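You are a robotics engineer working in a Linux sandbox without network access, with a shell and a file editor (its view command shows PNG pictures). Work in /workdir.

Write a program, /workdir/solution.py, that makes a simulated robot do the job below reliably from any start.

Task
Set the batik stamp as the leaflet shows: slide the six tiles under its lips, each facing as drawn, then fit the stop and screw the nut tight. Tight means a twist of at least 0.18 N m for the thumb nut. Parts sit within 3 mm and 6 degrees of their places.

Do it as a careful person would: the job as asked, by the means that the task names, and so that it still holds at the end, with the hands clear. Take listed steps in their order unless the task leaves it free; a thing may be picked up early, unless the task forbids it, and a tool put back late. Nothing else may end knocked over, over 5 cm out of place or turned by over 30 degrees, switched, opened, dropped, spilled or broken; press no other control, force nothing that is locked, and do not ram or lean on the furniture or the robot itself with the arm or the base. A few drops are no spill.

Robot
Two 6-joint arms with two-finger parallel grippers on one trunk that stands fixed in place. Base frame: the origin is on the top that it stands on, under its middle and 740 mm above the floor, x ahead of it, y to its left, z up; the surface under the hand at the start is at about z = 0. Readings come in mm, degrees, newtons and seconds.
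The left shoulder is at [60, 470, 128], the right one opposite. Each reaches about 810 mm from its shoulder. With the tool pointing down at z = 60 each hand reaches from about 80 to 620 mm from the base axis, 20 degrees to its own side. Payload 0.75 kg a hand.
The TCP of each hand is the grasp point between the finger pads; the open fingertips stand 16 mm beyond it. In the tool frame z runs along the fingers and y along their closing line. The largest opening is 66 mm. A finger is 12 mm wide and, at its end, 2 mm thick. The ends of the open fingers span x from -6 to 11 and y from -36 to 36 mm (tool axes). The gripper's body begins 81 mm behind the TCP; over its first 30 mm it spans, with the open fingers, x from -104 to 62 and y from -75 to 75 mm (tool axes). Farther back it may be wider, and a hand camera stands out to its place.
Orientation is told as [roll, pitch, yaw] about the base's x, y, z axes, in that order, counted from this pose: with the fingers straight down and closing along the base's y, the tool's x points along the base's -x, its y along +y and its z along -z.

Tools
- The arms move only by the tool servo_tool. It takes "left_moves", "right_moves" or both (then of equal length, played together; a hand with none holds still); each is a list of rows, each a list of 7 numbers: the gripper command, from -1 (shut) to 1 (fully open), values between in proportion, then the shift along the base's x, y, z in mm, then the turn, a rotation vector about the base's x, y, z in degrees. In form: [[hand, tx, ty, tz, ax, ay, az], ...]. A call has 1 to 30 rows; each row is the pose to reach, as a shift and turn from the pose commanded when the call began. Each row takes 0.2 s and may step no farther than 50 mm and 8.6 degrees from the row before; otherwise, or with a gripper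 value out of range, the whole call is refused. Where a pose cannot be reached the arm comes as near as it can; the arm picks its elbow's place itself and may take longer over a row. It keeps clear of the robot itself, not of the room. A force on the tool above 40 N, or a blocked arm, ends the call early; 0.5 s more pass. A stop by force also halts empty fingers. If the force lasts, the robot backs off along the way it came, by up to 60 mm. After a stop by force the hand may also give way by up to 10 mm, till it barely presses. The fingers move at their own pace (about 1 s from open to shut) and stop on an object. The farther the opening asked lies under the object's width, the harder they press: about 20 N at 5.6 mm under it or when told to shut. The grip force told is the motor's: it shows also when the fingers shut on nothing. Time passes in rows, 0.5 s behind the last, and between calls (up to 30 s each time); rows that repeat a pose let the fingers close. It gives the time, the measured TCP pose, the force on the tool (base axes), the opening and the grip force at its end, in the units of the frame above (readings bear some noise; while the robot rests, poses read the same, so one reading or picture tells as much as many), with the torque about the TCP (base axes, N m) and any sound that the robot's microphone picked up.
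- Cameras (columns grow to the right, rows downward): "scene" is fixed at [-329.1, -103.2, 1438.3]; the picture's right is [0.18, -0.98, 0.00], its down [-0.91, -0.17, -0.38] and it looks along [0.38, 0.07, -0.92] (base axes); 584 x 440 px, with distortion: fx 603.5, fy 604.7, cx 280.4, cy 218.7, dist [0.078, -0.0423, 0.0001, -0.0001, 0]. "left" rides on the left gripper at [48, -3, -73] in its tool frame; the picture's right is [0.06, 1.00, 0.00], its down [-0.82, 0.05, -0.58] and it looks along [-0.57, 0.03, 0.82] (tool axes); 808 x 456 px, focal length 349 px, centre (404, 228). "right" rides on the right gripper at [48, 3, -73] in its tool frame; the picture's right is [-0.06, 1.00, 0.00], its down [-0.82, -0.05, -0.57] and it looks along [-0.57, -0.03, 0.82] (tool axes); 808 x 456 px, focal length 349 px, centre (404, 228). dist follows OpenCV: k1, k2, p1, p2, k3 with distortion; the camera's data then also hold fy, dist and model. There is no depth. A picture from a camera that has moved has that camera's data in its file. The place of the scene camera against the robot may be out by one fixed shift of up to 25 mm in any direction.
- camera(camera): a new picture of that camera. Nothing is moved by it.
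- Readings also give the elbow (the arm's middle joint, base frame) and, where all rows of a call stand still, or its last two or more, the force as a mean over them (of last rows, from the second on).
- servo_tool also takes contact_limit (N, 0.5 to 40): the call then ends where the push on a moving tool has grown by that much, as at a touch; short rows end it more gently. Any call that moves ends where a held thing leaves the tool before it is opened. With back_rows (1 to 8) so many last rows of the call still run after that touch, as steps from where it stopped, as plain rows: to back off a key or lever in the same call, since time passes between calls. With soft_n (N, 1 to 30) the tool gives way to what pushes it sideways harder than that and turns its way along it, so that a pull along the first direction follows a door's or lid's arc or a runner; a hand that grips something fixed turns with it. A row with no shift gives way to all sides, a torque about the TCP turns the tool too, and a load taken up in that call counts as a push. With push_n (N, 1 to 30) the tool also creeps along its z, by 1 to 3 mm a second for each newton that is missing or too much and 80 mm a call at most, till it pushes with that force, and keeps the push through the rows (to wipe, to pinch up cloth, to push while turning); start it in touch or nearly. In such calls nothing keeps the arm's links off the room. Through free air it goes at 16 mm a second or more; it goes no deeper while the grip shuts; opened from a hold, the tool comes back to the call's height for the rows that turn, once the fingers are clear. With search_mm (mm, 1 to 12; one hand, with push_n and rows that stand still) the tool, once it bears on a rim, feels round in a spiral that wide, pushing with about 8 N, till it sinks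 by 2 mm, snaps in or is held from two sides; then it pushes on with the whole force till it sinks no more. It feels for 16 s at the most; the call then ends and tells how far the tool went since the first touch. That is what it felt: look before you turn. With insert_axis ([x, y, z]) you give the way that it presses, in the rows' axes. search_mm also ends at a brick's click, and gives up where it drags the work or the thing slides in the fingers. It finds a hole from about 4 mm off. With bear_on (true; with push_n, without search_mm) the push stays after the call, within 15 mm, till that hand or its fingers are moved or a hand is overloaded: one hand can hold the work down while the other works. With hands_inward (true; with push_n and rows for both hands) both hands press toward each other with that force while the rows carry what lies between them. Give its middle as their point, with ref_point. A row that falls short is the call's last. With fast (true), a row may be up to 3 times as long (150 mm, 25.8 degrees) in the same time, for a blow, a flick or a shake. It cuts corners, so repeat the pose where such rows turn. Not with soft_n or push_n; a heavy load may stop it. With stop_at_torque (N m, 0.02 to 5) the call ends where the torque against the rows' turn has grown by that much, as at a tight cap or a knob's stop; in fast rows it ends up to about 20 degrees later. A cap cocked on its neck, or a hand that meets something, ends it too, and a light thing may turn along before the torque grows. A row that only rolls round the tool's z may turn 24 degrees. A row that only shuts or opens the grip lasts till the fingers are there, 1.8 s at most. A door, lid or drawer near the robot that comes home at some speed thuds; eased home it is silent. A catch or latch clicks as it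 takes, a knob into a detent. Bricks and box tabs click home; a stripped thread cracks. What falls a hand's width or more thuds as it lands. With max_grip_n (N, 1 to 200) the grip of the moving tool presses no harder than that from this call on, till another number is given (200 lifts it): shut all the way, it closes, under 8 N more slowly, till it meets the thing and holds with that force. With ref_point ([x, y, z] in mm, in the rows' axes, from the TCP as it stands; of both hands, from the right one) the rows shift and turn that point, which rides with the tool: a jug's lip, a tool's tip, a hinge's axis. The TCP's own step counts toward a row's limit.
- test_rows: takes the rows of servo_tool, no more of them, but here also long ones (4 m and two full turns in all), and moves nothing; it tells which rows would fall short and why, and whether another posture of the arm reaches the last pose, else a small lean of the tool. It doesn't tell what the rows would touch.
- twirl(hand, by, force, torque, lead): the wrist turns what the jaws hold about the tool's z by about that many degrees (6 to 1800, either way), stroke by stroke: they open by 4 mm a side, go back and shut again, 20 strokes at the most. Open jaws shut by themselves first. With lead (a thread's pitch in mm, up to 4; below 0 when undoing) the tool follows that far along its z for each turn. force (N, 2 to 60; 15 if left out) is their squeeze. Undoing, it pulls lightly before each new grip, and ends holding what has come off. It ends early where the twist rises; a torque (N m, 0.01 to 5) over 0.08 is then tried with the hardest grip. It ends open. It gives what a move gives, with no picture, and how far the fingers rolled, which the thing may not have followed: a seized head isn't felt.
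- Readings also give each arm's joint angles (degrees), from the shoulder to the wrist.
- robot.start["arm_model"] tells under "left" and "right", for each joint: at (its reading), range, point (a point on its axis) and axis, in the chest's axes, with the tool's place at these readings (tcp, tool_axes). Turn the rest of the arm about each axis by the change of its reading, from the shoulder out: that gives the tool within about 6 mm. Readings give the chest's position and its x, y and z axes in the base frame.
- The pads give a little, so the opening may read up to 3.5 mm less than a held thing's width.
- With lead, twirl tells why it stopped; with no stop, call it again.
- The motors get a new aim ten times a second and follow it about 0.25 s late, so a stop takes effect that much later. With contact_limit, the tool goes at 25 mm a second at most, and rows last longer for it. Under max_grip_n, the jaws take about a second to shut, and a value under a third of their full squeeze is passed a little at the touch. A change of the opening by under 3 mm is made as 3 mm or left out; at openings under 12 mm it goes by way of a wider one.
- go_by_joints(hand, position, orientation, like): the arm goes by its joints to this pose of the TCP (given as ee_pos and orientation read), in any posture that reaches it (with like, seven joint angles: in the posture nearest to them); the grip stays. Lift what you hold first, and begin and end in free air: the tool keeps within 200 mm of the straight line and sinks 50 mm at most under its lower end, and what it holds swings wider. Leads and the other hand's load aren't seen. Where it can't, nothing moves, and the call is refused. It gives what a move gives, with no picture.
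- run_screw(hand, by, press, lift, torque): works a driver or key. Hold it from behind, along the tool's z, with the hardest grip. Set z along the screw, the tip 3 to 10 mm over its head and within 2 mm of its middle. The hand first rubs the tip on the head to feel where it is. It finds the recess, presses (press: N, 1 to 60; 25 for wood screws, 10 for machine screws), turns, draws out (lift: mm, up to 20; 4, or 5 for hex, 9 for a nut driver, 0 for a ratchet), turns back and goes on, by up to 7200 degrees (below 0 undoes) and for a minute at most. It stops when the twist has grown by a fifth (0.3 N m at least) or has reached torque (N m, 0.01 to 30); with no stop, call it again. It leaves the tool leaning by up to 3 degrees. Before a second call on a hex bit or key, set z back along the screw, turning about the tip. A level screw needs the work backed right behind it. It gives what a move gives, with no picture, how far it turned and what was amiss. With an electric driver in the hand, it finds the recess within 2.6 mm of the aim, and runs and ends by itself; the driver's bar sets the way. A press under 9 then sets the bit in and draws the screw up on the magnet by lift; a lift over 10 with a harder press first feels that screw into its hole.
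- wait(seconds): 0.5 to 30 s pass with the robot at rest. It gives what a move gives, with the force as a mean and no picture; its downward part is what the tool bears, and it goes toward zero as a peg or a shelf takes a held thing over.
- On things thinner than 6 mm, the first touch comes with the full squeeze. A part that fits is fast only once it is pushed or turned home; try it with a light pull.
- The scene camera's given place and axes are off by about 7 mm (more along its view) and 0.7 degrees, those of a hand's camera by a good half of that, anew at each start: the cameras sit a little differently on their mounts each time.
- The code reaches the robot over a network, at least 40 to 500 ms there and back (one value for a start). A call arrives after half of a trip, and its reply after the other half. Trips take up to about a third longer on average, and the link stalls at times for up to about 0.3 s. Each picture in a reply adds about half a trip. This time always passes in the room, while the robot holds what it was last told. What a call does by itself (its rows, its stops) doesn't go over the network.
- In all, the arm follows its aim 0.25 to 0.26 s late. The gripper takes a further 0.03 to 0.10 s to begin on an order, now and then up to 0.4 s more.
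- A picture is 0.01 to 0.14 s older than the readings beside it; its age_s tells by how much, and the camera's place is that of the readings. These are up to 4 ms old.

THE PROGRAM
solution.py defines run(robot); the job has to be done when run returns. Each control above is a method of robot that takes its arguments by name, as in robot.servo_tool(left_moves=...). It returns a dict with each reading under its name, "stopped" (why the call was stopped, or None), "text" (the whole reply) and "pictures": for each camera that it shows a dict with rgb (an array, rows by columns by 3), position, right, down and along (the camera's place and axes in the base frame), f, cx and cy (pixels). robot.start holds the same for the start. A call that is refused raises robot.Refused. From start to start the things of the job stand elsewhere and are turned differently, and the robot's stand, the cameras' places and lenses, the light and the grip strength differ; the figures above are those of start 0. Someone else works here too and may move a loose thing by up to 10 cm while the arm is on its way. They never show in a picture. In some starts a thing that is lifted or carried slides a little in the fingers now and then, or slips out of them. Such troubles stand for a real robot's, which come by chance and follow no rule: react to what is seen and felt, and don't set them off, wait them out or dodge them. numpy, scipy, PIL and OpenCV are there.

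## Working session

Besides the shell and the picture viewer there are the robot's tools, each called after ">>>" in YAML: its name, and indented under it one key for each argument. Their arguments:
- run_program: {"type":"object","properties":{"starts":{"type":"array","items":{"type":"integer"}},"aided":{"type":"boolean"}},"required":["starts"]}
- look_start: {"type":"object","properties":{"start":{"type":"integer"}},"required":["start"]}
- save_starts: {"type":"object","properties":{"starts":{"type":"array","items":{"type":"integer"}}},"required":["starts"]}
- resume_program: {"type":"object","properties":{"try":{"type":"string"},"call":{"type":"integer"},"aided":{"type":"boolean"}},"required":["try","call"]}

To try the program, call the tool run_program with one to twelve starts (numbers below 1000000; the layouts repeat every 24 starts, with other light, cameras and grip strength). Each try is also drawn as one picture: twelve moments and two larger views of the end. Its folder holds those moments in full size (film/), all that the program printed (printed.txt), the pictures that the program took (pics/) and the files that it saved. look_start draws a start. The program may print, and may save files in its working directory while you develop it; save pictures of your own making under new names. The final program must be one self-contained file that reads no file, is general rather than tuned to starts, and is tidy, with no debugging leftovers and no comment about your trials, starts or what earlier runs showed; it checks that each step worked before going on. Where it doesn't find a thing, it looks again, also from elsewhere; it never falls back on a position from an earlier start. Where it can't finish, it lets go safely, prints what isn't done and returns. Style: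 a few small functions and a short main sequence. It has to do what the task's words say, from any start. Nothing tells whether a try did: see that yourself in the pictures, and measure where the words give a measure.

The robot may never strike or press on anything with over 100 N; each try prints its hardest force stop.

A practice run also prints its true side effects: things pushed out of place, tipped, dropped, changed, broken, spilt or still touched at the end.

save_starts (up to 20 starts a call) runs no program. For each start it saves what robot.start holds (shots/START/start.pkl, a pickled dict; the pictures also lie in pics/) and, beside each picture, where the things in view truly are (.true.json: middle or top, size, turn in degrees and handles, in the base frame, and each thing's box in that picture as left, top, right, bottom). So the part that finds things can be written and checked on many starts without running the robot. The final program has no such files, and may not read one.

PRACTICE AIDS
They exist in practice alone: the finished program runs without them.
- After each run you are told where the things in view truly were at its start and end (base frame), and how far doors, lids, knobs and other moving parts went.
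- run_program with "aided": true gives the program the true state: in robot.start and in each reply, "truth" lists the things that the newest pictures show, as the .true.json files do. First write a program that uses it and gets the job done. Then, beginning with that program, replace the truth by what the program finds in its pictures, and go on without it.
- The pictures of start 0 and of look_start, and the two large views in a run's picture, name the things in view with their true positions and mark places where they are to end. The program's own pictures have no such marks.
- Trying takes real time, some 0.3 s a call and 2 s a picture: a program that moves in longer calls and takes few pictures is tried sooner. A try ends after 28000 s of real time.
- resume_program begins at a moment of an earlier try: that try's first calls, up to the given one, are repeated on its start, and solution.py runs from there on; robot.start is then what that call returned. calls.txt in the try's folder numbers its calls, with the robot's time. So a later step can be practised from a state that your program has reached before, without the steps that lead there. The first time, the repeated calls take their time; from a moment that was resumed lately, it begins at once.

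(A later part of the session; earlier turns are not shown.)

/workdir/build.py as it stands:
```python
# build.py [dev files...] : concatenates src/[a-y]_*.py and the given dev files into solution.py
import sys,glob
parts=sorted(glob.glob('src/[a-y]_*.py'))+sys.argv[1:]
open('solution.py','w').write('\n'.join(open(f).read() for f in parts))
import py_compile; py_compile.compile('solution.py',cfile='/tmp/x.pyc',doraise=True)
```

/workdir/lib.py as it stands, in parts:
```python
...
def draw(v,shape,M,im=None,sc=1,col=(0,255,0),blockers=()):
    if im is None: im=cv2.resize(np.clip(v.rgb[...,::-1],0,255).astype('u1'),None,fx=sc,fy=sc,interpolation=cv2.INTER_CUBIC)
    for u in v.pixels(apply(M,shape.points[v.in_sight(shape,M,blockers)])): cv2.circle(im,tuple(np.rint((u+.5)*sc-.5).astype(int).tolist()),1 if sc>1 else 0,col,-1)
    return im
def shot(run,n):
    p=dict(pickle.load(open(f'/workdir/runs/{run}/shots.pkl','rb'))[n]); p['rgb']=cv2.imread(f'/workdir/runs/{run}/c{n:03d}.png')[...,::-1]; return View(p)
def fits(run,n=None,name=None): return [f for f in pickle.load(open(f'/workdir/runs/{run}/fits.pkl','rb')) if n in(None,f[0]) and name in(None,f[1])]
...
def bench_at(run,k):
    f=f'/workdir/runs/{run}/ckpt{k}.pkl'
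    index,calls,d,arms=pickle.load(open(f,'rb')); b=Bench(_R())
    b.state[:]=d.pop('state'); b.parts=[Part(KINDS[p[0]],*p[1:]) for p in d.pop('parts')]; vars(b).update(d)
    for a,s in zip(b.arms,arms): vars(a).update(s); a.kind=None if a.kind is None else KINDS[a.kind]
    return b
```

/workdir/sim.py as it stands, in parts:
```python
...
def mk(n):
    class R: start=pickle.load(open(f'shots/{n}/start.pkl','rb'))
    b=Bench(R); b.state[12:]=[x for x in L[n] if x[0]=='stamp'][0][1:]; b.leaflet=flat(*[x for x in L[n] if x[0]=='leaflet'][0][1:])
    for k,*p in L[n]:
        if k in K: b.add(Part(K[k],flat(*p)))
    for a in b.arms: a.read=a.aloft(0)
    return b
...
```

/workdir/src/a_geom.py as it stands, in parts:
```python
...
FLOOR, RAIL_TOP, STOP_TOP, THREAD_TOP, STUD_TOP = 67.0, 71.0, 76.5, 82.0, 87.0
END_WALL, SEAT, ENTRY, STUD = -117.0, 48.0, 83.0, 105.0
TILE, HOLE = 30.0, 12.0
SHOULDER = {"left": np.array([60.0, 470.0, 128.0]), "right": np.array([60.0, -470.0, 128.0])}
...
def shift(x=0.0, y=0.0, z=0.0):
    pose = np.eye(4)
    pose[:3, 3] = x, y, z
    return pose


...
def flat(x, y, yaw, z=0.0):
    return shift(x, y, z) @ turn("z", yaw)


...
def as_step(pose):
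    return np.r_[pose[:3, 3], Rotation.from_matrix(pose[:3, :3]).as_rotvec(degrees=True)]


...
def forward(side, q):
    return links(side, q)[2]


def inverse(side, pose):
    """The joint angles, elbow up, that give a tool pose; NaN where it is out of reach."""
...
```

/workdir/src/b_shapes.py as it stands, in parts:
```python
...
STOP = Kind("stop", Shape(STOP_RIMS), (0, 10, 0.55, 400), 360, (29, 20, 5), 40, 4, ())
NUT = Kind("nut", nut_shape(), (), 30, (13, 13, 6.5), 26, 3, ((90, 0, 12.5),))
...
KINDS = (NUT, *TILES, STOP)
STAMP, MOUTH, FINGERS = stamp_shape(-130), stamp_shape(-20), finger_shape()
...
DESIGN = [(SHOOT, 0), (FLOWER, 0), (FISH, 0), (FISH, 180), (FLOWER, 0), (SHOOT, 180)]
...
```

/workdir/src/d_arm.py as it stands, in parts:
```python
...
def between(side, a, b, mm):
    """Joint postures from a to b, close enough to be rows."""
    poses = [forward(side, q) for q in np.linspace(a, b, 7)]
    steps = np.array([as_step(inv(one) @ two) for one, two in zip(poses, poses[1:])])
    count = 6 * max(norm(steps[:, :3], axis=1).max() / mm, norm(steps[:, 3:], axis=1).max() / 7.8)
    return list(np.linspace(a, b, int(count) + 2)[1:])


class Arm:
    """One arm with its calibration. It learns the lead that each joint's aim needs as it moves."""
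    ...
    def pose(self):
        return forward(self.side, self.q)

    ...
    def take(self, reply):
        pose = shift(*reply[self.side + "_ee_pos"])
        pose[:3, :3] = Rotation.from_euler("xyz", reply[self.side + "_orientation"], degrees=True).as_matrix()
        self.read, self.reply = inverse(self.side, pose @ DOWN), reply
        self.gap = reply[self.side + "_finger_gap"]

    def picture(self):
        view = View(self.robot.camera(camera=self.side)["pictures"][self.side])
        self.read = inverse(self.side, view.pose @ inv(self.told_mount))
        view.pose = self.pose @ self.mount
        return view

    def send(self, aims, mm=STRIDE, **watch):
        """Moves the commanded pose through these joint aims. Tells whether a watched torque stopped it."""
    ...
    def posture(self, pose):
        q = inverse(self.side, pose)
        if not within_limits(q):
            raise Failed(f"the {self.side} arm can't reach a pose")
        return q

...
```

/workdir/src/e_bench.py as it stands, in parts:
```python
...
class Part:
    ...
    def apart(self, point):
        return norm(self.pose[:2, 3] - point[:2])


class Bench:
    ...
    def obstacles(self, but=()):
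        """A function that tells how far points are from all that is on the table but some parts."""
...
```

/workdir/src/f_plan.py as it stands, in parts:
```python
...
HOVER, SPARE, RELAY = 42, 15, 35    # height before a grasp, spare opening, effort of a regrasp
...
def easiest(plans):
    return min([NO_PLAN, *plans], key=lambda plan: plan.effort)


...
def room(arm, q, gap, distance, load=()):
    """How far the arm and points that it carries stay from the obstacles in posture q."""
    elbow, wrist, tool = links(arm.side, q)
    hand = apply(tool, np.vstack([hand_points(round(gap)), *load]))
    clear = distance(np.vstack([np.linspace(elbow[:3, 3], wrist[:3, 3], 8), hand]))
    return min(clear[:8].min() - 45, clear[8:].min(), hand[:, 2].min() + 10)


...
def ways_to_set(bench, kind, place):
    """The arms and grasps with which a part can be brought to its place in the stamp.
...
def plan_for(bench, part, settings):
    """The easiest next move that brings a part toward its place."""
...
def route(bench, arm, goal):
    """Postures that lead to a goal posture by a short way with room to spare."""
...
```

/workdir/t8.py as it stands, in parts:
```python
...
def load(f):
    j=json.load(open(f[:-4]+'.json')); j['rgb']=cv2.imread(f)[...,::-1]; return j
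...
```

```bash
cd /workdir && cat > zo.py <<'E'
# zo.py x0 y0 x1 y1 scale cols run:call ... zoomed overlays
from lib import *
import sys
x0,y0,x1,y1,sc,cols=map(int,sys.argv[1:7]); ims=[]
SH={'stamp':STAMP,'mouth':MOUTH,'fingers':FINGERS,**{k.name:k.shape for k in KINDS}}
for a in sys.argv[7:]:
    run,n=a.split(':'); n=int(n); v=shot(run,n)
    im=cv2.resize(np.clip(255*(np.clip(v.rgb[...,::-1],0,255)/255)**.8,0,255).astype('u1'),None,fx=sc,fy=sc,interpolation=cv2.INTER_CUBIC)
    for name,f in {f[1]:f for f in fits(run,n)}.items():
        if name in SH: draw(v,SH[name],f[2],im,sc,col=(0,255,0) if name in('stamp','mouth') else (255,255,0),blockers=f[3])
    im=im[y0*sc:y1*sc,x0*sc:x1*sc].copy(); cv2.putText(im,a[4:],(5,18),0,.6,(255,0,0),2); ims.append(im)
while len(ims)%cols: ims.append(0*ims[0])
cv2.imwrite('v/a.png',np.vstack([np.hstack(ims[k:k+cols]) for k in range(0,len(ims),cols)]))
E
grep -E "fit mouth|held at" runs/025_start100/trace.txt | awk '$1>=340 && $1<=410' | cut -c1-110 | paste - - | sed 's/  */ /g'; python zo.py 290 50 520 290 3 2 025_start99:476 025_start99:478 025_start100:361 025_start100:367
```

```text
346 589 fit mouth <fit 121 0.90> [ 0.3 0.4 -0.3 -0.0 -0.0 -0.0]	346 589 = stamp_in held at [ 102.7 0.2 92.3 -1.2 1.4 -120.3]
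355 603 fit mouth <fit 123 0.91> [ 0.3 0.3 -0.1 0.0 -0.0 -0.0]	355 603 = stamp_in held at [ 103.1 0.3 92.1 -0.8 1.3 -120.2]
361 612 fit mouth <fit 122 0.90> [ 0.3 0.2 0.1 0.0 0.0 -0.0]	361 612 = stamp_in held at [ 102.4 0.3 93.1 -0.9 1.6 -120.3]
367 621 fit mouth <fit 122 0.95> [ 0.1 0.3 -0.3 0.0 0.0 -0.0]	367 621 = stamp_in held at [ 102.4 -1.1 86.5 1.0 0.8 -120.3]
369 623 fit mouth <fit 105 0.83> [ 0.1 0.3 0.1 0.0 0.1 -0.1]	369 623 = stamp_in held at [ 102.1 -1.1 87.1 -0.7 0.6 -119.9]
372 627 fit mouth <fit 119 0.90> [ 0.1 0.3 0.0 0.0 0.1 -0.1]	372 627 = stamp_in held at [ 103.2 -0.7 91.4 -1.2 0.4 -120.1]
376 632 fit mouth <fit 115 0.90> [ 0.4 0.4 0.1 0.0 0.1 -0.1]	376 632 = stamp_in held at [ 103.2 -0.6 93.4 -1.6 0.5 -120.0]
379 636 fit mouth <fit 107 0.88> [ 0.2 0.2 0.1 0.0 0.1 -0.0]	379 636 = stamp_in held at [ 103.4 -0.6 93.1 -1.7 0.5 -118.7]
381 638 fit mouth <fit 111 0.92> [ 0.0 0.2 0.3 0.0 0.2 -0.1]	381 638 = stamp_in held at [ 103.2 -0.5 93.3 -1.8 0.6 -118.7]
386 645 fit mouth <fit 102 0.83> [ 0.2 0.2 -0.0 0.0 0.1 -0.0]	386 645 = stamp_in held at [ 103.7 -0.2 86.2 0.1 0.1 -118.6]
388 647 fit mouth <fit 107 0.82> [ 1.2 0.2 0.1 0.0 0.1 -0.0]	388 647 = stamp_in held at [ 102.4 0.3 86.3 0.3 0.0 -120.0]
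391 651 fit mouth <fit 111 0.87> [ 0.1 0.0 -0.1 0.1 0.1 -0.0]	391 651 = stamp_in held at [ 101.8 -0.4 92.4 -1.6 -0.0 -119.4]
396 658 fit mouth <fit 110 0.87> [ 0.0 -0.0 -0.0 0.0 0.1 -0.0]	396 658 = stamp_in held at [ 101.8 -0.6 91.9 -2.1 -0.0 -119.2]
398 660 fit mouth <fit 106 0.85> [ 0.1 0.1 0.0 0.0 0.1 -0.0]	398 660 = stamp_in held at [ 101.4 -0.6 92.0 -1.8 0.5 -119.4]
400 662 fit mouth <fit 110 0.87> [ 0.3 0.0 0.0 0.0 0.0 -0.0]	400 662 = stamp_in held at [ 101.6 -0.6 92.8 -1.8 0.4 -119.4]
406 671 fit mouth <fit 105 0.85> [0.1 0.2 0.2 0.0 0.0 0.0]	406 671 = stamp_in held at [ 101.7 -0.7 86.7 0.9 -0.1 -118.9]
408 674 fit mouth <fit 102 0.84> [ 0.1 0.2 0.2 0.0 0.1 -0.0]	408 674 = stamp_in held at [ 102.8 -1.7 88.5 -1.0 0.4 -119.9]
```

View /workdir/v/a.png

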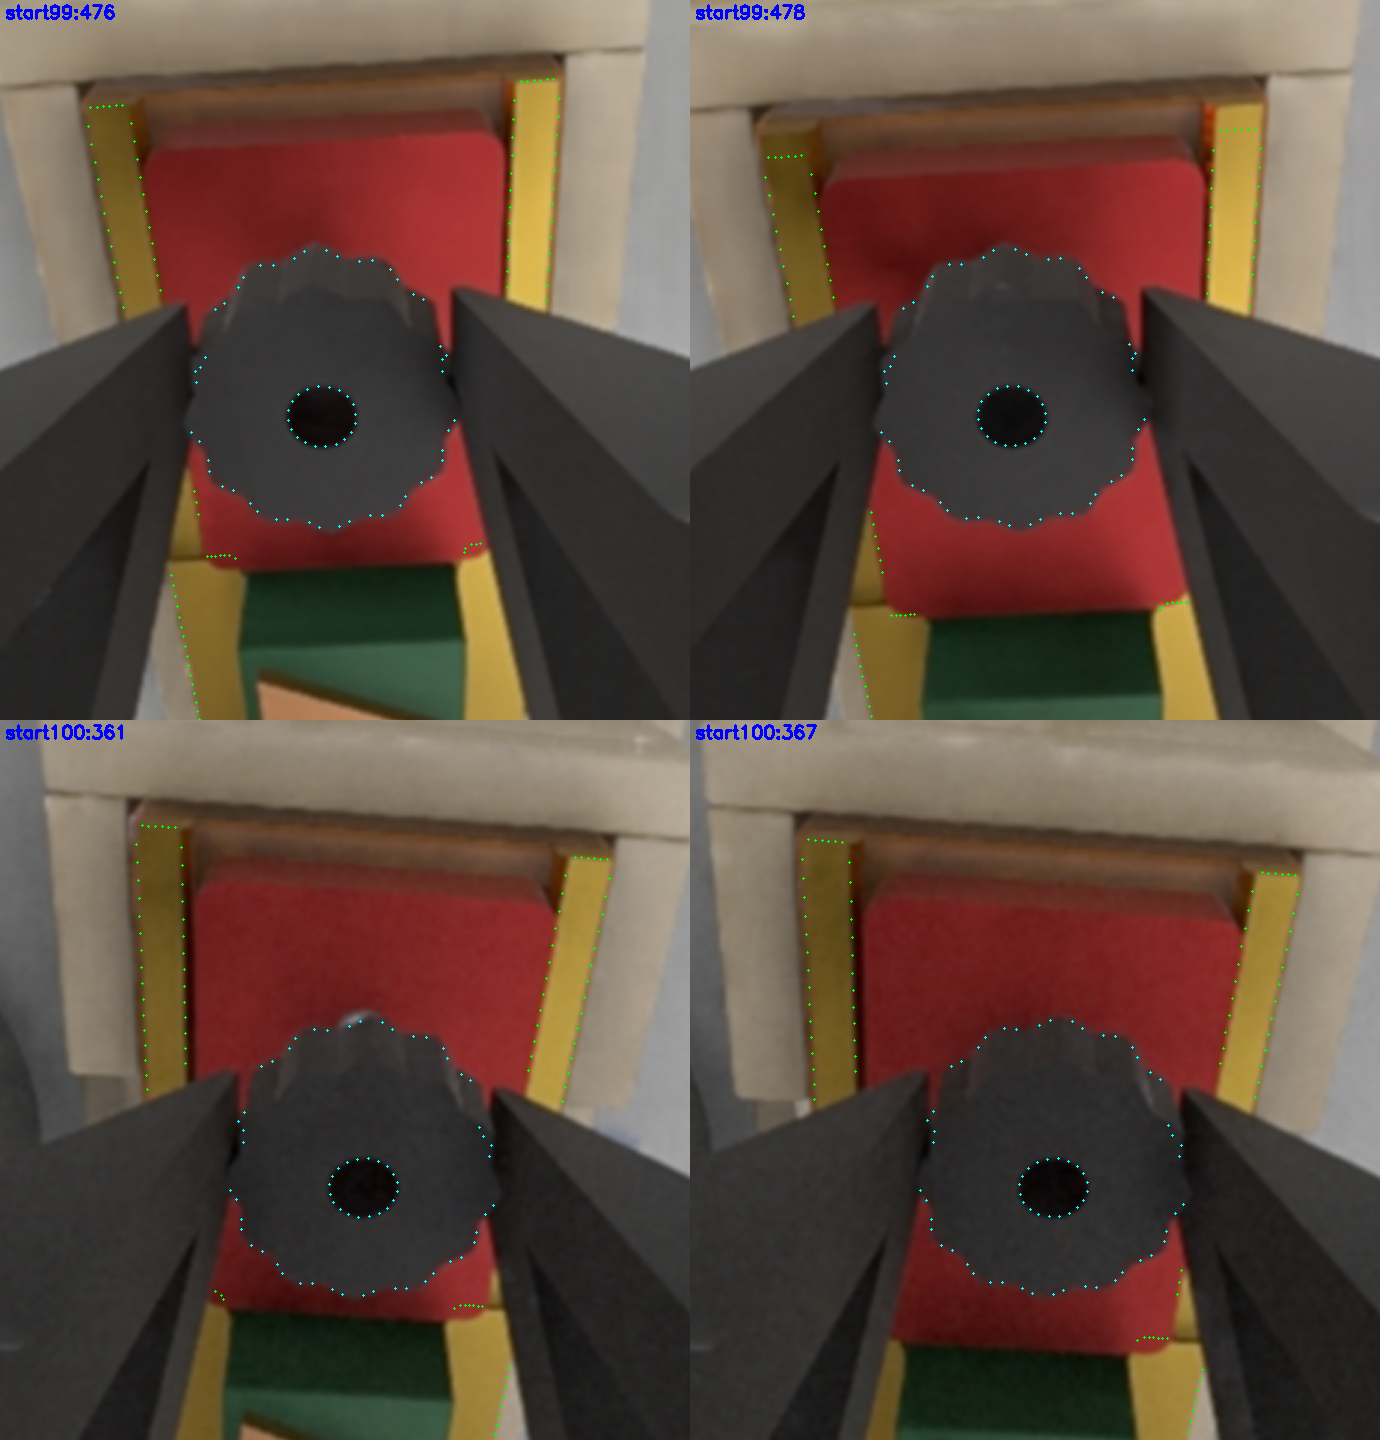

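```bash
cd /workdir && awk '$1>=340 && $1<=367' runs/025_start100/trace.txt | grep -v "fit \|look_at_held" | sed 's/  */ /g' | cut -c1-150; grep "plan_for" runs/025_start100/trace.txt | tail -1; python - <<'E'
import pickle,sys
sys.path.insert(0,'/workdir')
from lib import *
b=bench_at('025_start100',8)
print(b.state)
s=pickle.load(open('/workdir/runs/025_start100/shots.pkl','rb'))
for n in (346,355,361,367):
    v=shot('025_start100',n); a=b.arms[0]
    print(n,inverse('left',v.pose@inv(a.told_mount)))
E
```

```text
340 581 move 1 [ 0.00 0.00 0.00 -0.23 0.14 0.00] short [ 0.04 0.02 0.17 0.15 -0.49 -0.22] play [0.14 0.35 0.24 0.06 0.10 0.09]
341 583 move 1 [ 0.00 0.00 0.00 0.22 -0.23 0.00] short [ 0.02 -0.03 0.08 0.15 0.03 0.05] play [0.14 0.35 0.24 0.12 0.10 0.09]
342 584 move 1 [0.00 0.00 0.00 0.19 0.14 0.00] short [-0.04 0.04 -0.05 -0.12 0.19 0.07] play [0.14 0.35 0.24 0.07 0.18 0.09]
343 586 move 1 [ 0.00 0.00 0.00 -0.20 0.12 0.00] short [ 0.01 0.03 -0.02 -0.24 -0.20 0.10] play [0.14 0.35 0.24 0.17 0.10 0.09]
344 588 move 1 [ 0.00 0.00 0.00 -0.22 -0.22 0.00] short [-0.04 -0.03 0.11 0.23 -0.05 -0.07] play [0.14 0.35 0.24 0.08 0.13 0.09]
345 589 move 1 [0.00 0.00 0.08 0.14 0.00 0.00] short [ 0.02 0.04 -0.14 0.13 0.08 0.03] play [0.14 0.35 0.19 0.13 0.13 0.09]
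345 589 = settle False [-0.8 0.0 0.3 -0.3 0.6 -0.4]
346 589 = stamp_in held at [ 102.7 0.2 92.3 -1.2 1.4 -120.3]
347 592 move 1 [0.00 0.00 0.00 0.13 0.36 0.00] short [ 0.02 0.15 -0.14 -0.30 -0.09 0.12] play [0.14 0.35 0.19 0.06 0.10 0.09]
348 593 move 1 [ 0.00 0.00 0.00 -0.26 -0.26 0.00] short [0.01 0.07 0.11 0.13 0.21 0.01] play [0.14 0.35 0.19 0.06 0.10 0.09]
349 595 move 1 [0.00 0.00 0.27 0.14 0.00 0.00] short [-0.02 0.03 -0.08 0.15 0.42 -0.00] play [0.14 0.35 0.16 0.12 0.10 0.09]
350 596 move 1 [0.00 0.00 0.00 0.11 0.30 0.00] short [-0.01 -0.07 0.06 -0.26 -0.15 0.09] play [0.14 0.35 0.16 0.06 0.10 0.09]
351 598 move 1 [ 0.00 0.00 0.00 -0.30 0.00 0.00] short [-0.01 0.01 0.01 0.12 -0.07 -0.05] play [0.14 0.35 0.16 0.06 0.10 0.09]
352 600 move 1 [ 0.00 0.00 0.00 0.11 -0.13 0.00] short [ 0.05 0.01 -0.01 0.06 0.27 -0.01] play [0.14 0.35 0.16 0.08 0.10 0.09]
353 602 move 1 [0.00 0.00 0.00 0.16 0.26 0.00] short [-0.02 -0.01 -0.01 -0.23 -0.39 0.07] play [0.14 0.35 0.16 0.06 0.10 0.09]
354 603 move 1 [ 0.00 0.00 0.00 -0.28 -0.40 0.00] short [-0.04 -0.03 0.02 0.15 -0.33 -0.17] play [0.14 0.35 0.16 0.06 0.24 0.09]
354 603 = settle False [-0.9 0.8 0.1 -0.2 0.7 -0.2]
355 603 = stamp_in held at [ 103.1 0.3 92.1 -0.8 1.3 -120.2]
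356 605 move 1 [0.00 0.00 0.00 0.13 0.26 0.00] short [ 0.00 0.18 -0.21 0.11 -0.03 0.02] play [0.14 0.35 0.16 0.10 0.22 0.09]
357 607 move 1 [ 0.00 0.00 0.00 0.11 -0.30 0.00] short [-0.01 -0.01 0.09 -0.26 0.06 0.13] play [0.14 0.35 0.16 0.06 0.20 0.09]
358 608 move 1 [ 0.00 0.00 0.00 -0.27 0.18 0.00] short [-0.01 -0.00 0.02 0.15 0.13 -0.25] play [0.14 0.35 0.16 0.06 0.25 0.09]
359 610 move 1 [0.00 0.00 0.00 0.13 0.16 0.00] short [-0.01 -0.01 0.04 0.13 0.13 -0.01] play [0.14 0.35 0.16 0.11 0.31 0.09]
360 612 move 1 [0.00 0.00 0.00 0.00 0.21 0.00] short [ 0.03 -0.03 0.08 -0.03 -0.13 0.03] play [0.14 0.35 0.16 0.11 0.25 0.09]
360 612 = settle True [-0.5 -0.1 1.0 -0.1 0.8 -0.2]
361 612 = stamp_in held at [ 102.4 0.3 93.1 -0.9 1.6 -120.3]
362 614 move 1 [0.00 0.00 0.31 0.15 0.00 0.00] short [ 0.01 0.16 0.03 0.13 -0.05 -0.04] play [0.14 0.35 0.17 0.16 0.25 0.09]
363 616 move 1 [0.00 0.00 0.00 0.16 0.00 0.00] short [ 0.06 -0.05 0.06 -0.27 -0.07 0.19] play [0.14 0.35 0.17 0.06 0.25 0.09]
364 617 move 1 [ 0.00 0.00 0.00 -0.15 0.00 0.00] short [ 0.01 -0.01 -0.01 -0.16 0.01 0.12] play [0.14 0.35 0.17 0.12 0.25 0.09]
365 619 move 1 [ 0.00 0.00 0.00 -0.13 0.00 0.00] short [ 0.01 0.01 -0.04 -0.13 0.03 0.01] play [0.14 0.35 0.17 0.17 0.25 0.09]
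365 619 = settle True [ 0.4 0.2 0.7 -0.0 0.5 -0.2]
365 619 = held_in [ 104.2 -0.5 92.7 -0.8 1.0 -120.2] F[-0.2 -0.2 0.6] gap 24.8
366 621 = press_down 9.7 F[-0.3 3.8 11.1] gap 24.8
367 621 = stamp_in held at [ 102.4 -1.1 86.5 1.0 0.8 -120.3]
367 621 = held_in [ 102.4 -1.1 86.5 1.0 0.8 -120.3] F[-0.3 3.8 11.1] gap 24.8
318   546   = plan_for <left g[ -0.0   0.0  19.0  90.0 155.9  -0.0] to [ 105.0    0.0   82.0   -0.0   -0.0 -120.0] True 4>
[  1.54  -1.08   1.89  -2.88   0.85  -0.20   0.24  -0.22   0.75  -0.54  -0.35   1.32 108.76 -51.66  90.19]
346 [-85.04  16.02  90.80   2.85  71.06   6.23]
355 [-85.01  16.00  90.84   2.84  71.11   6.10]
361 [-84.99  16.01  90.59   2.81  71.30   6.16]
367 [-85.00  17.15  90.29   3.17  71.37   5.99]
```

```bash
cd /workdir && cat resume.py | head -30; sed -n 340,348p runs/025_start100/calls.txt | cut -c1-200; cat > dev/creep.py <<'E'

def run(robot):
    np.set_printoptions(precision=2,suppress=True,linewidth=200,floatmode='fixed',sign=' ')
    class R:
        start=dict(robot.start,pictures={'left':robot.camera(camera='left')['pictures']['left']})
        servo_tool=staticmethod(robot.servo_tool)
    arm=Arm(R,'left',np.zeros(6)); arm.jaw=-1.; q0=arm.read.copy(); p0=arm.pose@shift(z=22); a0=arm.aim.copy()
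    def show(t): print(t.ljust(22),arm.read-q0,(arm.pose@shift(z=22)-p0)[:3,3])
    arm.send([a0-np.eye(6)[1]*1.5]*3); a0=arm.aim.copy(); show('up')
    for d in ((0,0),(0,0),(0,0),(.2,.2),(.4,.4),(.6,.6),(.4,.4),(.2,.2),(0,0),(-.2,-.2),(-.4,-.4),(-.6,-.6),(0,0)):
        arm.send([a0+np.r_[0,0,0,d,0]]*4); show(f'aim {d}')
        for s in (.5,2):
            arm.take(robot.wait(seconds=s)); show(f'   wait {s}')
E
python build.py dev/creep.py
```

```text
# resume.py RUN STEP [more dev files]: builds a dev solution that goes on at that checkpoint; prints the call to resume from
import sys,pickle,base64,subprocess
r=pickle.load(open(f'runs/{sys.argv[1]}/ckpt{sys.argv[2]}.pkl','rb'))
open('dev/_resume.py','w').write(f"import pickle,base64\n_RESUME=pickle.loads(base64.b64decode({base64.b64encode(pickle.dumps(r))!r}))\n")
subprocess.run(['python','build.py','dev/_resume.py',*sys.argv[3:],'dev/trace.py']); print('resume at call',r[1])
340 581.0 s servo_tool
341 582.7 s servo_tool
342 584.4 s servo_tool
343 586.0 s servo_tool
344 587.7 s servo_tool
345 589.4 s servo_tool
346 589.6 s camera
347 591.5 s servo_tool
348 593.1 s servo_tool
```

>>> resume_program:
  try: "025_start100"
  call: 345

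```text
start 100: the program ran to its end; ended at 660 s after 41 calls; force stops 0; side effects: cap nut is still touched; picture: runs/026_start100/film.png
truly, at the start (base frame, mm): shoot tile middle [260.0, -259.0, 15.0], turned -124.0 degrees; flower tile middle [262.0, 193.0, 15.0], turned -84.0 degrees; fish tile middle [288.0, -402.0, 15.0], turned 28.0 degrees; fish tile middle [-2.0, 268.0, 15.0], turned 51.0 degrees; flower tile middle [121.0, -227.0, 15.0], turned -66.0 degrees; shoot tile middle [-19.0, -163.0, 15.0], turned -1.0 degrees; end stop middle [9.0, 139.0, 5.0], turned -30.0 degrees; thumb nut middle [201.0, 340.0, 7.0], turned -146.0 degrees
truly, at the end (base frame, mm): shoot tile middle [111.0, -2.0, 81.0], turned -90.0 degrees; flower tile middle [110.0, -122.0, 81.0], turned -90.0 degrees; fish tile middle [110.0, -62.0, 81.0], turned -90.0 degrees; fish tile middle [110.0, -92.0, 81.0], turned 90.0 degrees; flower tile middle [110.0, -32.0, 81.0], turned -90.0 degrees; shoot tile middle [110.0, -152.0, 81.0], turned 90.0 degrees; end stop middle [111.0, 42.0, 71.0], turned 90.0 degrees; thumb nut middle [110.0, 50.0, 111.0], turned -180.0 degrees; stamp back middle [110.0, -50.0, 49.0], turned 90.0 degrees; leaflet middle [-177.0, -13.0, 133.0], turned 90.0 degrees
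            [ 0.05 -1.01 -0.12  0.05 -0.09  0.02] [ 0.66 -1.46  8.32]
aim (0.2, 0.2)         [ 0.09 -1.00 -0.24  0.40  0.28 -0.03] [ 2.18 -0.55  8.82]
   wait 0.5            [ 0.09 -1.07 -0.17  0.38  0.18 -0.02] [ 2.18 -0.59  9.02]
   wait 2              [ 0.08 -1.09 -0.22  0.38  0.25 -0.03] [ 2.08 -0.59  9.42]
aim (0.4, 0.4)         [ 0.08 -1.16 -0.16  0.38  0.26 -0.03] [ 2.08 -0.29  9.62]
   wait 0.5            [ 0.08 -1.16 -0.17  0.38  0.28 -0.03] [ 2.08 -0.29  9.72]
   wait 2              [ 0.05 -1.14 -0.26  0.38  0.35 -0.05] [ 1.88 -0.49 10.02]
aim (0.6, 0.6)         [ 0.06 -1.17 -0.23  0.70  0.31 -0.15] [ 3.09 -0.39 10.13]
   wait 0.5            [ 0.02 -1.18 -0.23  0.80  0.32 -0.23] [ 3.13 -0.40 10.23]
   wait 2              [ 0.02 -1.21 -0.22  0.80  0.33 -0.12] [ 3.13 -0.30 10.43]
aim (0.4, 0.4)         [ 0.02 -1.20 -0.26  0.80  0.36 -0.12] [ 3.13 -0.40 10.53]
   wait 0.5            [ 0.00 -1.21 -0.27  0.80  0.38 -0.13] [ 3.03 -0.40 10.63]
   wait 2              [ 0.02 -1.29 -0.22  0.78  0.32 -0.11] [ 3.13 -0.44 11.04]
aim (0.2, 0.2)         [ 0.02 -1.27 -0.29  0.37  0.41 -0.08] [ 1.58 -0.53 11.13]
   wait 0.5            [ 0.02 -1.33 -0.21  0.36  0.30 -0.08] [ 1.57 -0.57 11.23]
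   wait 2              [ 0.02 -1.33 -0.28  0.36  0.36 -0.08] [ 1.57 -0.67 11.53]
aim (0, 0)             [ 0.07 -1.32 -0.27  0.29 -0.26 -0.04] [ 1.87 -3.00 11.54]
   wait 0.5            [ 0.06 -1.32 -0.27  0.29 -0.26 -0.05] [ 1.77 -3.00 11.54]
   wait 2              [ 0.05 -1.35 -0.20  0.29 -0.29 -0.07] [ 1.67 -2.80 11.44]
aim (-0.2, -0.2)       [-0.00 -1.30 -0.31 -0.02 -0.20 -0.01] [ 0.15 -3.09 11.53]
   wait 0.5            [ 0.00 -1.35 -0.24 -0.04 -0.33 -0.01] [ 0.15 -3.23 11.54]
   wait 2              [ 0.00 -1.35 -0.25 -0.04 -0.31 -0.01] [ 0.15 -3.23 11.64]
aim (-0.4, -0.4)       [ 0.00 -1.34 -0.29 -0.04 -0.28 -0.01] [ 0.15 -3.33 11.74]
   wait 0.5            [ 0.00 -1.34 -0.30 -0.04 -0.26 -0.01] [ 0.15 -3.33 11.84]
   wait 2              [ 0.01 -1.39 -0.25 -0.05 -0.37 -0.01] [ 0.15 -3.47 11.94]
aim (-0.6, -0.6)       [ 0.01 -1.35 -0.33 -0.46 -0.29  0.04] [-1.30 -3.66 11.93]
   wait 0.5            [ 0.02 -1.40 -0.27 -0.47 -0.39  0.04] [-1.30 -3.80 12.03]
   wait 2              [ 0.01 -1.37 -0.35 -0.47 -0.34  0.04] [-1.30 -4.00 12.23]
aim (0, 0)             [ 0.07 -1.42 -0.27 -0.16 -0.31  0.09] [ 0.21 -3.37 12.24]
   wait 0.5            [ 0.06 -1.36 -0.38 -0.15 -0.16  0.09] [ 0.21 -3.33 12.33]
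   wait 2              [ 0.08 -1.40 -0.33 -0.15 -0.18  0.11] [ 0.31 -3.13 12.33]
```

```bash
cd /workdir && awk '$1>=346 && $1<=367' runs/025_start100/trace.txt | grep "look_at_held" | sed 's/  */ /g'; python - <<'E'
import sys
sys.path.insert(0,'/workdir')
from lib import *
b=bench_at('025_start100',8); a=b.arms[0]
print(as_step(a.told_mount),as_step(a.mount), as_step(b.arms[1].told_mount))
for r in ('025_start99','025_start98','025_start97','025_start96'):
    b=bench_at(r,1); print(r,as_step(b.arms[0].told_mount),as_step(b.arms[1].told_mount))
open('dev/creep.py','w').write(f'''
def run(robot):
    np.set_printoptions(precision=2,suppress=True,linewidth=200,floatmode='fixed',sign=' ')
    M=np.array({a.told_mount.tolist()})
    class R:
        start=dict(robot.start,pictures={{'left':robot.camera(camera='left')['pictures']['left']}})
        servo_tool=staticmethod(robot.servo_tool); camera=staticmethod(robot.camera)
    arm=Arm(R,'left',np.zeros(6)); arm.jaw=-1.; print(as_step(arm.told_mount)); arm.told_mount=M
    def show(t): print(t.ljust(10),arm.read,(arm.pose@shift(z=22))[:3,3], arm.reply['left_joint angles'])
    show('start'); arm.picture(); show('pic')
    for i in range(3):
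        arm.take(robot.wait(seconds=.5)); show('wait'); arm.picture(); show('pic')
''')
E
python build.py dev/creep.py
```

```text
346 589 = look_at_held [ -1.6 0.1 -19.7 -1.0 -0.6 59.4]
355 603 = look_at_held [ -1.6 0.0 -19.8 -1.0 -0.3 59.4]
361 612 = look_at_held [ -1.6 0.0 -19.7 -1.2 -0.4 59.3]
367 621 = look_at_held [ -1.8 -0.1 -19.7 -1.2 0.5 59.2]
[ 48.27  -3.82 -72.20 -27.90 -26.43  83.60] [ 52.78  -4.59 -77.06 -27.84 -26.51  83.50] [ 47.60   3.57 -73.03 -26.69 -28.50  90.14]
025_start99 [ 48.25  -1.31 -71.51 -28.16 -26.20  83.63] [ 47.48   2.61 -73.21 -26.90 -28.31  90.23]
025_start98 [ 46.99  -3.89 -71.73 -28.07 -26.48  83.68] [ 47.96   2.70 -73.23 -26.88 -28.56  90.18]
025_start97 [ 46.40  -3.42 -71.56 -28.07 -26.45  83.64] [ 48.09   2.85 -73.54 -26.86 -28.48  90.31]
025_start96 [ 46.98  -2.05 -71.74 -27.99 -26.40  83.69] [ 47.67   2.33 -73.41 -26.78 -28.40  90.25]
```

>>> resume_program:
  try: "025_start100"
  call: 345

```text
start 100: the program ran to its end; ended at 594 s after 8 calls; force stops 0; side effects: cap nut is still touched; picture: runs/027_start100/film.png
truly, at the start (base frame, mm): shoot tile middle [260.0, -259.0, 15.0], turned -124.0 degrees; flower tile middle [262.0, 193.0, 15.0], turned -84.0 degrees; fish tile middle [288.0, -402.0, 15.0], turned 28.0 degrees; fish tile middle [-2.0, 268.0, 15.0], turned 51.0 degrees; flower tile middle [121.0, -227.0, 15.0], turned -66.0 degrees; shoot tile middle [-19.0, -163.0, 15.0], turned -1.0 degrees; end stop middle [9.0, 139.0, 5.0], turned -30.0 degrees; thumb nut middle [201.0, 340.0, 7.0], turned -146.0 degrees
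truly, at the end (base frame, mm): shoot tile middle [111.0, -2.0, 81.0], turned -90.0 degrees; flower tile middle [110.0, -122.0, 81.0], turned -90.0 degrees; fish tile middle [110.0, -62.0, 81.0], turned -90.0 degrees; fish tile middle [110.0, -92.0, 81.0], turned 90.0 degrees; flower tile middle [110.0, -32.0, 81.0], turned -90.0 degrees; shoot tile middle [110.0, -152.0, 81.0], turned 90.0 degrees; end stop middle [111.0, 42.0, 71.0], turned 90.0 degrees; thumb nut middle [110.0, 52.0, 100.0], turned -180.0 degrees; stamp back middle [110.0, -50.0, 49.0], turned 90.0 degrees; leaflet middle [-177.0, -13.0, 133.0], turned 90.0 degrees
[ 46.59  -3.34 -71.79 -28.04 -26.54  83.55]
start      [-85.03  15.77  91.11   2.83  71.19   6.26] [ 107.89   38.64   91.84] [85.0, 15.9, 0.0, 91.0, -2.9, 71.3, -6.3]
pic        [-84.99  16.02  90.76   2.82  71.11   6.28] [ 108.34   36.66   91.76] [85.0, 15.9, 0.0, 91.0, -2.9, 71.3, -6.3]
wait       [-85.04  15.79  91.02   2.83  71.26   6.26] [ 107.89   38.44   92.14] [85.0, 15.9, 0.0, 90.9, -2.9, 71.3, -6.3]
pic        [-84.99  16.01  90.73   2.82  71.11   6.28] [ 108.35   36.50   91.99] [85.0, 15.9, 0.0, 90.9, -2.9, 71.3, -6.3]
wait       [-85.00  15.73  91.05   2.81  71.19   6.29] [ 108.09   38.31   92.44] [85.0, 15.9, 0.0, 90.9, -2.9, 71.3, -6.3]
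pic        [-84.99  16.02  90.67   2.82  71.13   6.28] [ 108.35   36.24   92.23] [85.0, 15.9, 0.0, 90.9, -2.9, 71.3, -6.3]
wait       [-85.01  15.74  91.00   2.81  71.23   6.29] [ 108.09   38.21   92.64] [85.0, 15.9, 0.0, 90.8, -2.9, 71.3, -6.3]
pic        [-85.01  16.00  90.63   2.83  71.14   6.27] [ 108.27   36.07   92.56] [85.0, 15.9, 0.0, 90.8, -2.9, 71.3, -6.3]
```

```bash
cd /workdir; awk '$1>=35 && $1<=60' runs/025_start101/trace.txt | grep -v "fit " | sed 's/  */ /g' | cut -c1-260 | head -40
```

```text
 35 61 move 1 [-101.88 -0.10 -0.02 -0.06 0.15 0.08] short [ 0.59 0.41 -0.15 0.17 0.00 0.23] play [0.20 0.24 0.45 0.06 0.14 0.35]
 35 61 = survey [ -0.4 0.0 -0.1 3.3 0.3 1.5 0.1 0.3 -0.0 -2.8 1.4 -0.5 137.6 -99.4 270.6] <flower tile [ 86.1 111.7 0.0] 0> <shoot tile [-42.3 152.6 0.0] 0> <shoot tile [124.4 166.4 0.0] 0> <fish tile [ 275.9 -212.7 0.0] 0> <fish tile [ 278.5 -243.1 0.0] 0> <f
 35 61 CKPT 1
 35 61 set_tile shoot tile 0
 37 67 move 2 [ 0.00 2.16 4.53 0.00 -6.69 -0.00] short [-0.46 -0.12 -0.63 0.40 0.23 -0.64] play [0.20 0.24 0.25 0.06 0.15 0.07]
 38 67 = measure <shoot tile [-32.9 149.3 9.1] 160 lean6>
 38 67 = find <shoot tile [-32.9 149.3 9.1] 160 lean6>
 38 67 = plan_for <left g[ 0.0 3.0 28.0 -127.3 127.3 0.0] to [ 260.0 0.0 0.0 -0.0 -0.0 -135.0] False 39>
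 39 75 move 2 [ 7.52 4.65 -1.30 0.06 -4.13 7.09] short [-0.02 0.37 -0.28 -0.42 -0.03 0.16] play [0.20 0.24 0.37 0.06 0.15 0.07]
 40 75 = measure <shoot tile [-33.0 150.2 6.3] 160 lean6>
 41 77 move 1 [-0.25 1.92 2.13 -0.11 -3.88 -0.77] short [ 0.17 0.05 -0.08 -0.16 0.01 0.38] play [0.13 0.26 0.37 0.12 0.15 0.07]
 41 77 = settle True [ 1.0 -0.6 -0.3 -0.1 0.0 -0.1]
 42 79 move 1 [ 0.17 3.12 1.74 0.35 -4.84 -0.43] short [ 0.13 0.00 0.02 -0.06 -0.03 -0.03] play [0.18 0.26 0.37 0.10 0.15 0.09]
 42 79 = settle True [-0.1 -0.5 -0.2 -0.0 -0.0 0.2]
 43 80 = set_gap F[ 0.6 0.2 -0.1] gap 30.1
 43 80 = held_in [-251.3 -168.2 6.3 7.1 2.2 -110.8] F[ 0.6 0.2 -0.1] gap 30.1
 44 82 move 1 [ 0.00 -4.70 -3.49 -0.80 8.12 1.36] short [ 0.01 -0.87 0.03 -0.08 0.53 0.17] play [0.18 0.26 0.37 0.13 0.15 0.15]
 44 82 = pick_up True
 44 82 put_down left [ 260.0 0.0 0.0 -0.0 -0.0 -135.0]
 45 86 TEXT servo_tool {} left joints allow a turn about the tool's z of: [180.0, -160.0] | heard: thud, thud, thud | stopped in row 9 (left hand): the held thing left the tool; the commanded pose is now the measured one
 45 86 put_down RAISED Failed('the left arm did not get there (stopped in row 9 (left hand): the held thing left the tool; the commanded pose is now the measured one)')
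 45 86 recover 
 46 86 look_for_dropped shoot tile [-66.5 181.2 195.2]
 47 89 move 2 [ 0.00 2.24 4.59 -0.00 -6.83 0.00] short [-0.08 0.94 0.21 0.24 -0.53 -0.32] play [0.18 0.26 0.37 0.13 0.15 0.15]
 48 89 = measure None
 48 89 sweep 
 49 98 move 1 [ 88.50 -30.20 -16.44 0.13 47.29 -0.37] short [-0.08 -0.57 0.98 0.01 -0.24 0.37] play [0.18 0.26 0.37 0.13 0.15 0.07]
 50 100 move 1 [29.92 -0.57 0.98 0.01 -0.24 0.37] short [ 0.11 0.08 -0.06 -0.00 0.14 0.24] play [0.18 0.24 0.35 0.13 0.10 0.17]
 52 103 move 1 [-32.99 0.10 -0.09 0.04 0.18 0.18] short [-0.40 0.00 -0.12 0.01 -0.15 -0.46] play [0.18 0.24 0.40 0.14 0.10 0.07]
 54 105 move 1 [-33.42 -0.11 0.02 0.05 -0.11 -0.40] short [ 0.56 0.17 -0.12 -0.22 -0.07 0.51] play [0.18 0.24 0.35 0.06 0.13 0.07]
 56 108 move 1 [-32.43 0.08 -0.03 -0.22 0.05 0.56] short [-0.35 -0.22 0.13 0.11 0.03 -0.27] play [0.18 0.24 0.30 0.06 0.15 0.07]
 58 111 move 1 [-33.40 -0.42 0.23 0.03 0.17 -0.28] short [-0.20 -0.00 -0.15 0.22 0.18 -0.29] play [0.18 0.24 0.24 0.15 0.22 0.19]
 60 115 move 1 [101.52 -0.31 0.07 0.09 0.27 -0.62] short [ 0.29 0.12 -0.32 -0.22 -0.04 0.13] play [0.18 0.24 0.12 0.06 0.21 0.14]
```

View /workdir/runs/025_start101/film.png

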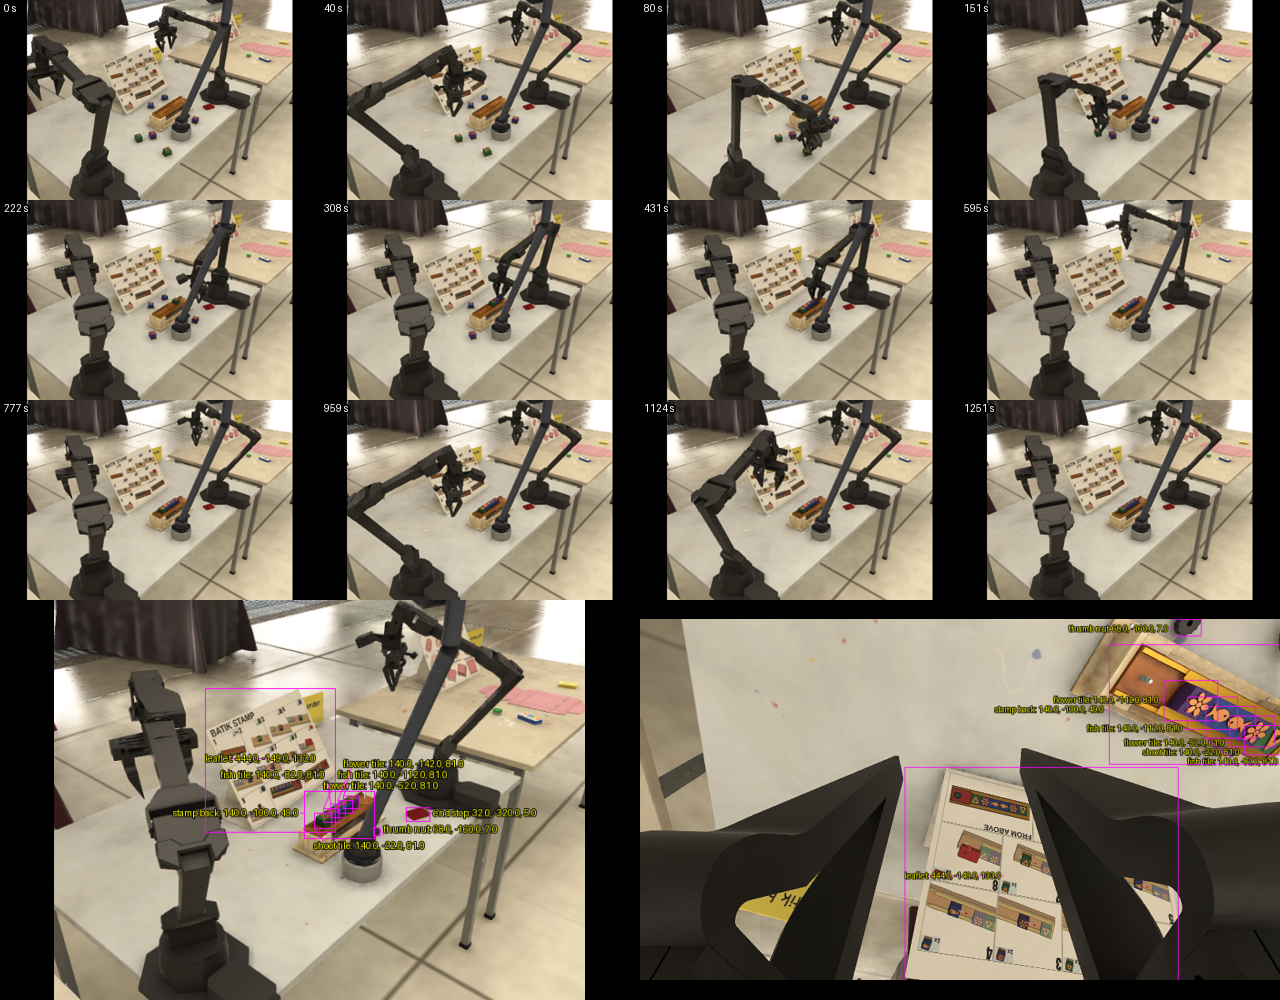

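```bash
cd /workdir && cat sim.py; grep -h "look_for_dropped" runs/0{18,23,25}_*/trace.txt | sed 's/  */ /g'; grep -l "left the tool" runs/0{18,23,25}_*/trace.txt | wc -l
```

```text
# offline planner test on the true layouts
from lib import *
import time,sys
L=pickle.load(open('layouts.pkl','rb')); K={k.name.split()[0]:k for k in KINDS}
def mk(n):
    class R: start=pickle.load(open(f'shots/{n}/start.pkl','rb'))
    b=Bench(R); b.state[12:]=[x for x in L[n] if x[0]=='stamp'][0][1:]; b.leaflet=flat(*[x for x in L[n] if x[0]=='leaflet'][0][1:])
    for k,*p in L[n]:
        if k in K: b.add(Part(K[k],flat(*p)))
    for a in b.arms: a.read=a.aloft(0)
    return b
def desc(p):
    g=p.grasp; return f"{p.arm.side[0]}{'' if p.final else '>(%d,%d)'%tuple(p.goal[:2,3])}"+(f't{np.degrees(np.arccos(-g[2,2])):.0f}' if g[2,2]>-.999 else '')+f':{p.effort:.0f}'
def test(n,rng=None,routes=False):
    b=mk(n); o=[]; t0=time.time()
    if rng is not None:
        for p in b.parts: p.pose=p.pose@turn('z',rng.uniform(0,360))
    for kind,place in [(k,flat(ENTRY,0,y,FLOOR)) for k,y in DESIGN]+[(STOP,shift(STUD-HOLE,0,FLOOR)),(NUT,shift(STUD,0,THREAD_TOP))]:
        st=ways_to_set(b,kind,place); s=kind.name[:2]+' '
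        if easiest(st) is NO_PLAN: o.append(s+'NOSET'); continue
        part=min([p for p in b.parts if p.kind is kind],key=lambda p:p.apart(SHOULDER[easiest(st).arm.side]))
        for _ in range(4):
            p=plan_for(b,part,st)
            if p.effort==np.inf: s+='FAIL'; break
            s+=desc(p)+' '
            if routes:
                a=p.arm; a.jaw=opening(kind,p.grasp)/33-1; a.gap=kind.width
                for tgt,hold in((shift(z=HOVER)@part.pose@p.grasp,0),(shift(z=HOVER if not p.final else 33)@(b.stamp if p.final else np.eye(4))@p.goal@p.grasp,1)):
                    if hold: b.parts.remove(part); a.kind,a.held,a.jaw=kind,inv(p.grasp),-1
                    r=route(b,a,a.posture(tgt)); d=b.obstacles()
                    c=min(room(a,q,a.gap,d) for u,w in zip([a.q,*r],r) for q in between(a.side,u,w,20)); z=max(forward(a.side,q)[2,3] for q in r)
                    s+=f'[{c:.0f},z{z:.0f}]'; a.read=r[-1]
                b.parts.append(part); a.kind=a.held=None
            if p.final and kind is NUT:
                a=p.arm; a.read=a.posture(b.stamp@shift(z=-5)@p.goal@p.grasp); s+=f' roll {a.q[5]:.0f} in {free_roll(b,a,-1):.0f}..{free_roll(b,a,1):.0f}'
            if p.final: break
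            part.pose=p.goal
        b.parts.remove(part); b.tiles_set+=kind not in(STOP,NUT); o.append(s)
    print(n,f'{time.time()-t0:.0f}s','| '.join(o),flush=True)
if __name__=='__main__':
    for n in (map(int,sys.argv[2:]) if sys.argv[2:] else range(24)): test(n,routes=sys.argv[1]=='r')
108 203 look_for_dropped flower tile [ 224.7 -137.4 44.3]
303 542 look_for_dropped shoot tile [101.5 273.8 39.2]
155 289 look_for_dropped fish tile [274.3 81.7 35.1]
275 510 look_for_dropped shoot tile [258.3 -1.3 49.5]
296 552 look_for_dropped shoot tile [259.5 -2.1 35.9]
251 445 look_for_dropped shoot tile [113.3 199.5 43.7]
 55 112 look_for_dropped shoot tile [257.8 126.2 35.0]
 46 86 look_for_dropped shoot tile [-66.5 181.2 195.2]
284 478 look_for_dropped shoot tile [ 62.9 246.8 42.4]
7
```

```bash
cd /workdir && cat > sim2.py <<'E'
# hazard of the carries in the offline planner
from sim import *
def carry(n):
    b=mk(n); o=[]; t0=time.time()
    for kind,place in [(k,flat(ENTRY,0,y,FLOOR)) for k,y in DESIGN]+[(STOP,shift(STUD-HOLE,0,FLOOR)),(NUT,shift(STUD,0,THREAD_TOP))]:
        st=ways_to_set(b,kind,place)
        part=min([p for p in b.parts if p.kind is kind],key=lambda p:p.apart(SHOULDER[easiest(st).arm.side]))
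        for _ in range(4):
            p=plan_for(b,part,st); a=p.arm; a.gap=kind.width
            a.read=a.posture(shift(z=HOVER)@part.pose@p.grasp); b.parts.remove(part); a.kind,a.held,a.jaw=kind,inv(p.grasp),-1
            t=time.time(); r=route(b,a,a.posture(shift(z=HOVER if not p.final else 43)@(b.stamp if p.final else np.eye(4))@p.goal@p.grasp)); t=time.time()-t; d=b.obstacles()
            path=[q for u,w in zip([a.q,*r],r) for q in between(a.side,u,w,22)]
            c=min(room(a,q,a.gap,d) for q in path); P=np.array([(forward(a.side,q)@a.held)[:3,3] for q in path])
            risk=np.exp(-np.minimum(P[:,0]+100,620-P[:,0])/(10+.4*P[:,2]))
            o.append((n,kind.name[:2],len(path),P[:,2].max(),risk.sum(),c,t))
            b.parts.append(part); a.kind=a.held=None
            if p.final: break
            part.pose=p.goal
        b.parts.remove(part); b.tiles_set+=kind not in(STOP,NUT)
    return o
if __name__=='__main__':
    import multiprocessing as mp
    o=sum(mp.Pool(2).map(carry,range(24)),[]); A=np.array([x[2:] for x in o])
    print(len(o),'mean len,zmax,risk,clear,time',A.mean(0),'z>160',(A[:,1]>160).sum(),'z>200',(A[:,1]>200).sum(),'clear<10',(A[:,3]<10).sum(),'min',A[:,3].min())
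    for x in sorted(o,key=lambda x:-x[4])[:8]: print(x[:3],np.array(x[3:]))
E
time OMP_NUM_THREADS=1 python sim2.py
```

```text
247 mean len,zmax,risk,clear,time [  17.15  129.82    0.55   29.96    0.11] z>160 24 z>200 22 clear<10 1 min 9.12697313164864
(2, 'sh', 55) [ 307.17   16.99   33.44    0.23]
(2, 'sh', 45) [ 307.00   10.68   22.49    0.17]
(16, 'nu', 27) [ 316.00    9.34   20.78    0.11]
(4, 'st', 30) [ 315.00    4.41   22.00    0.26]
(18, 'nu', 28) [ 316.00    4.39   33.80    0.11]
(7, 'sh', 32) [ 305.83    4.29   33.46    0.12]
(4, 'sh', 28) [ 307.00    4.23   31.46    0.11]
(8, 'fl', 27) [ 233.38    4.16   23.80    0.13]
real	0m33.380s
user	1m0.265s
sys	0m0.312s
```

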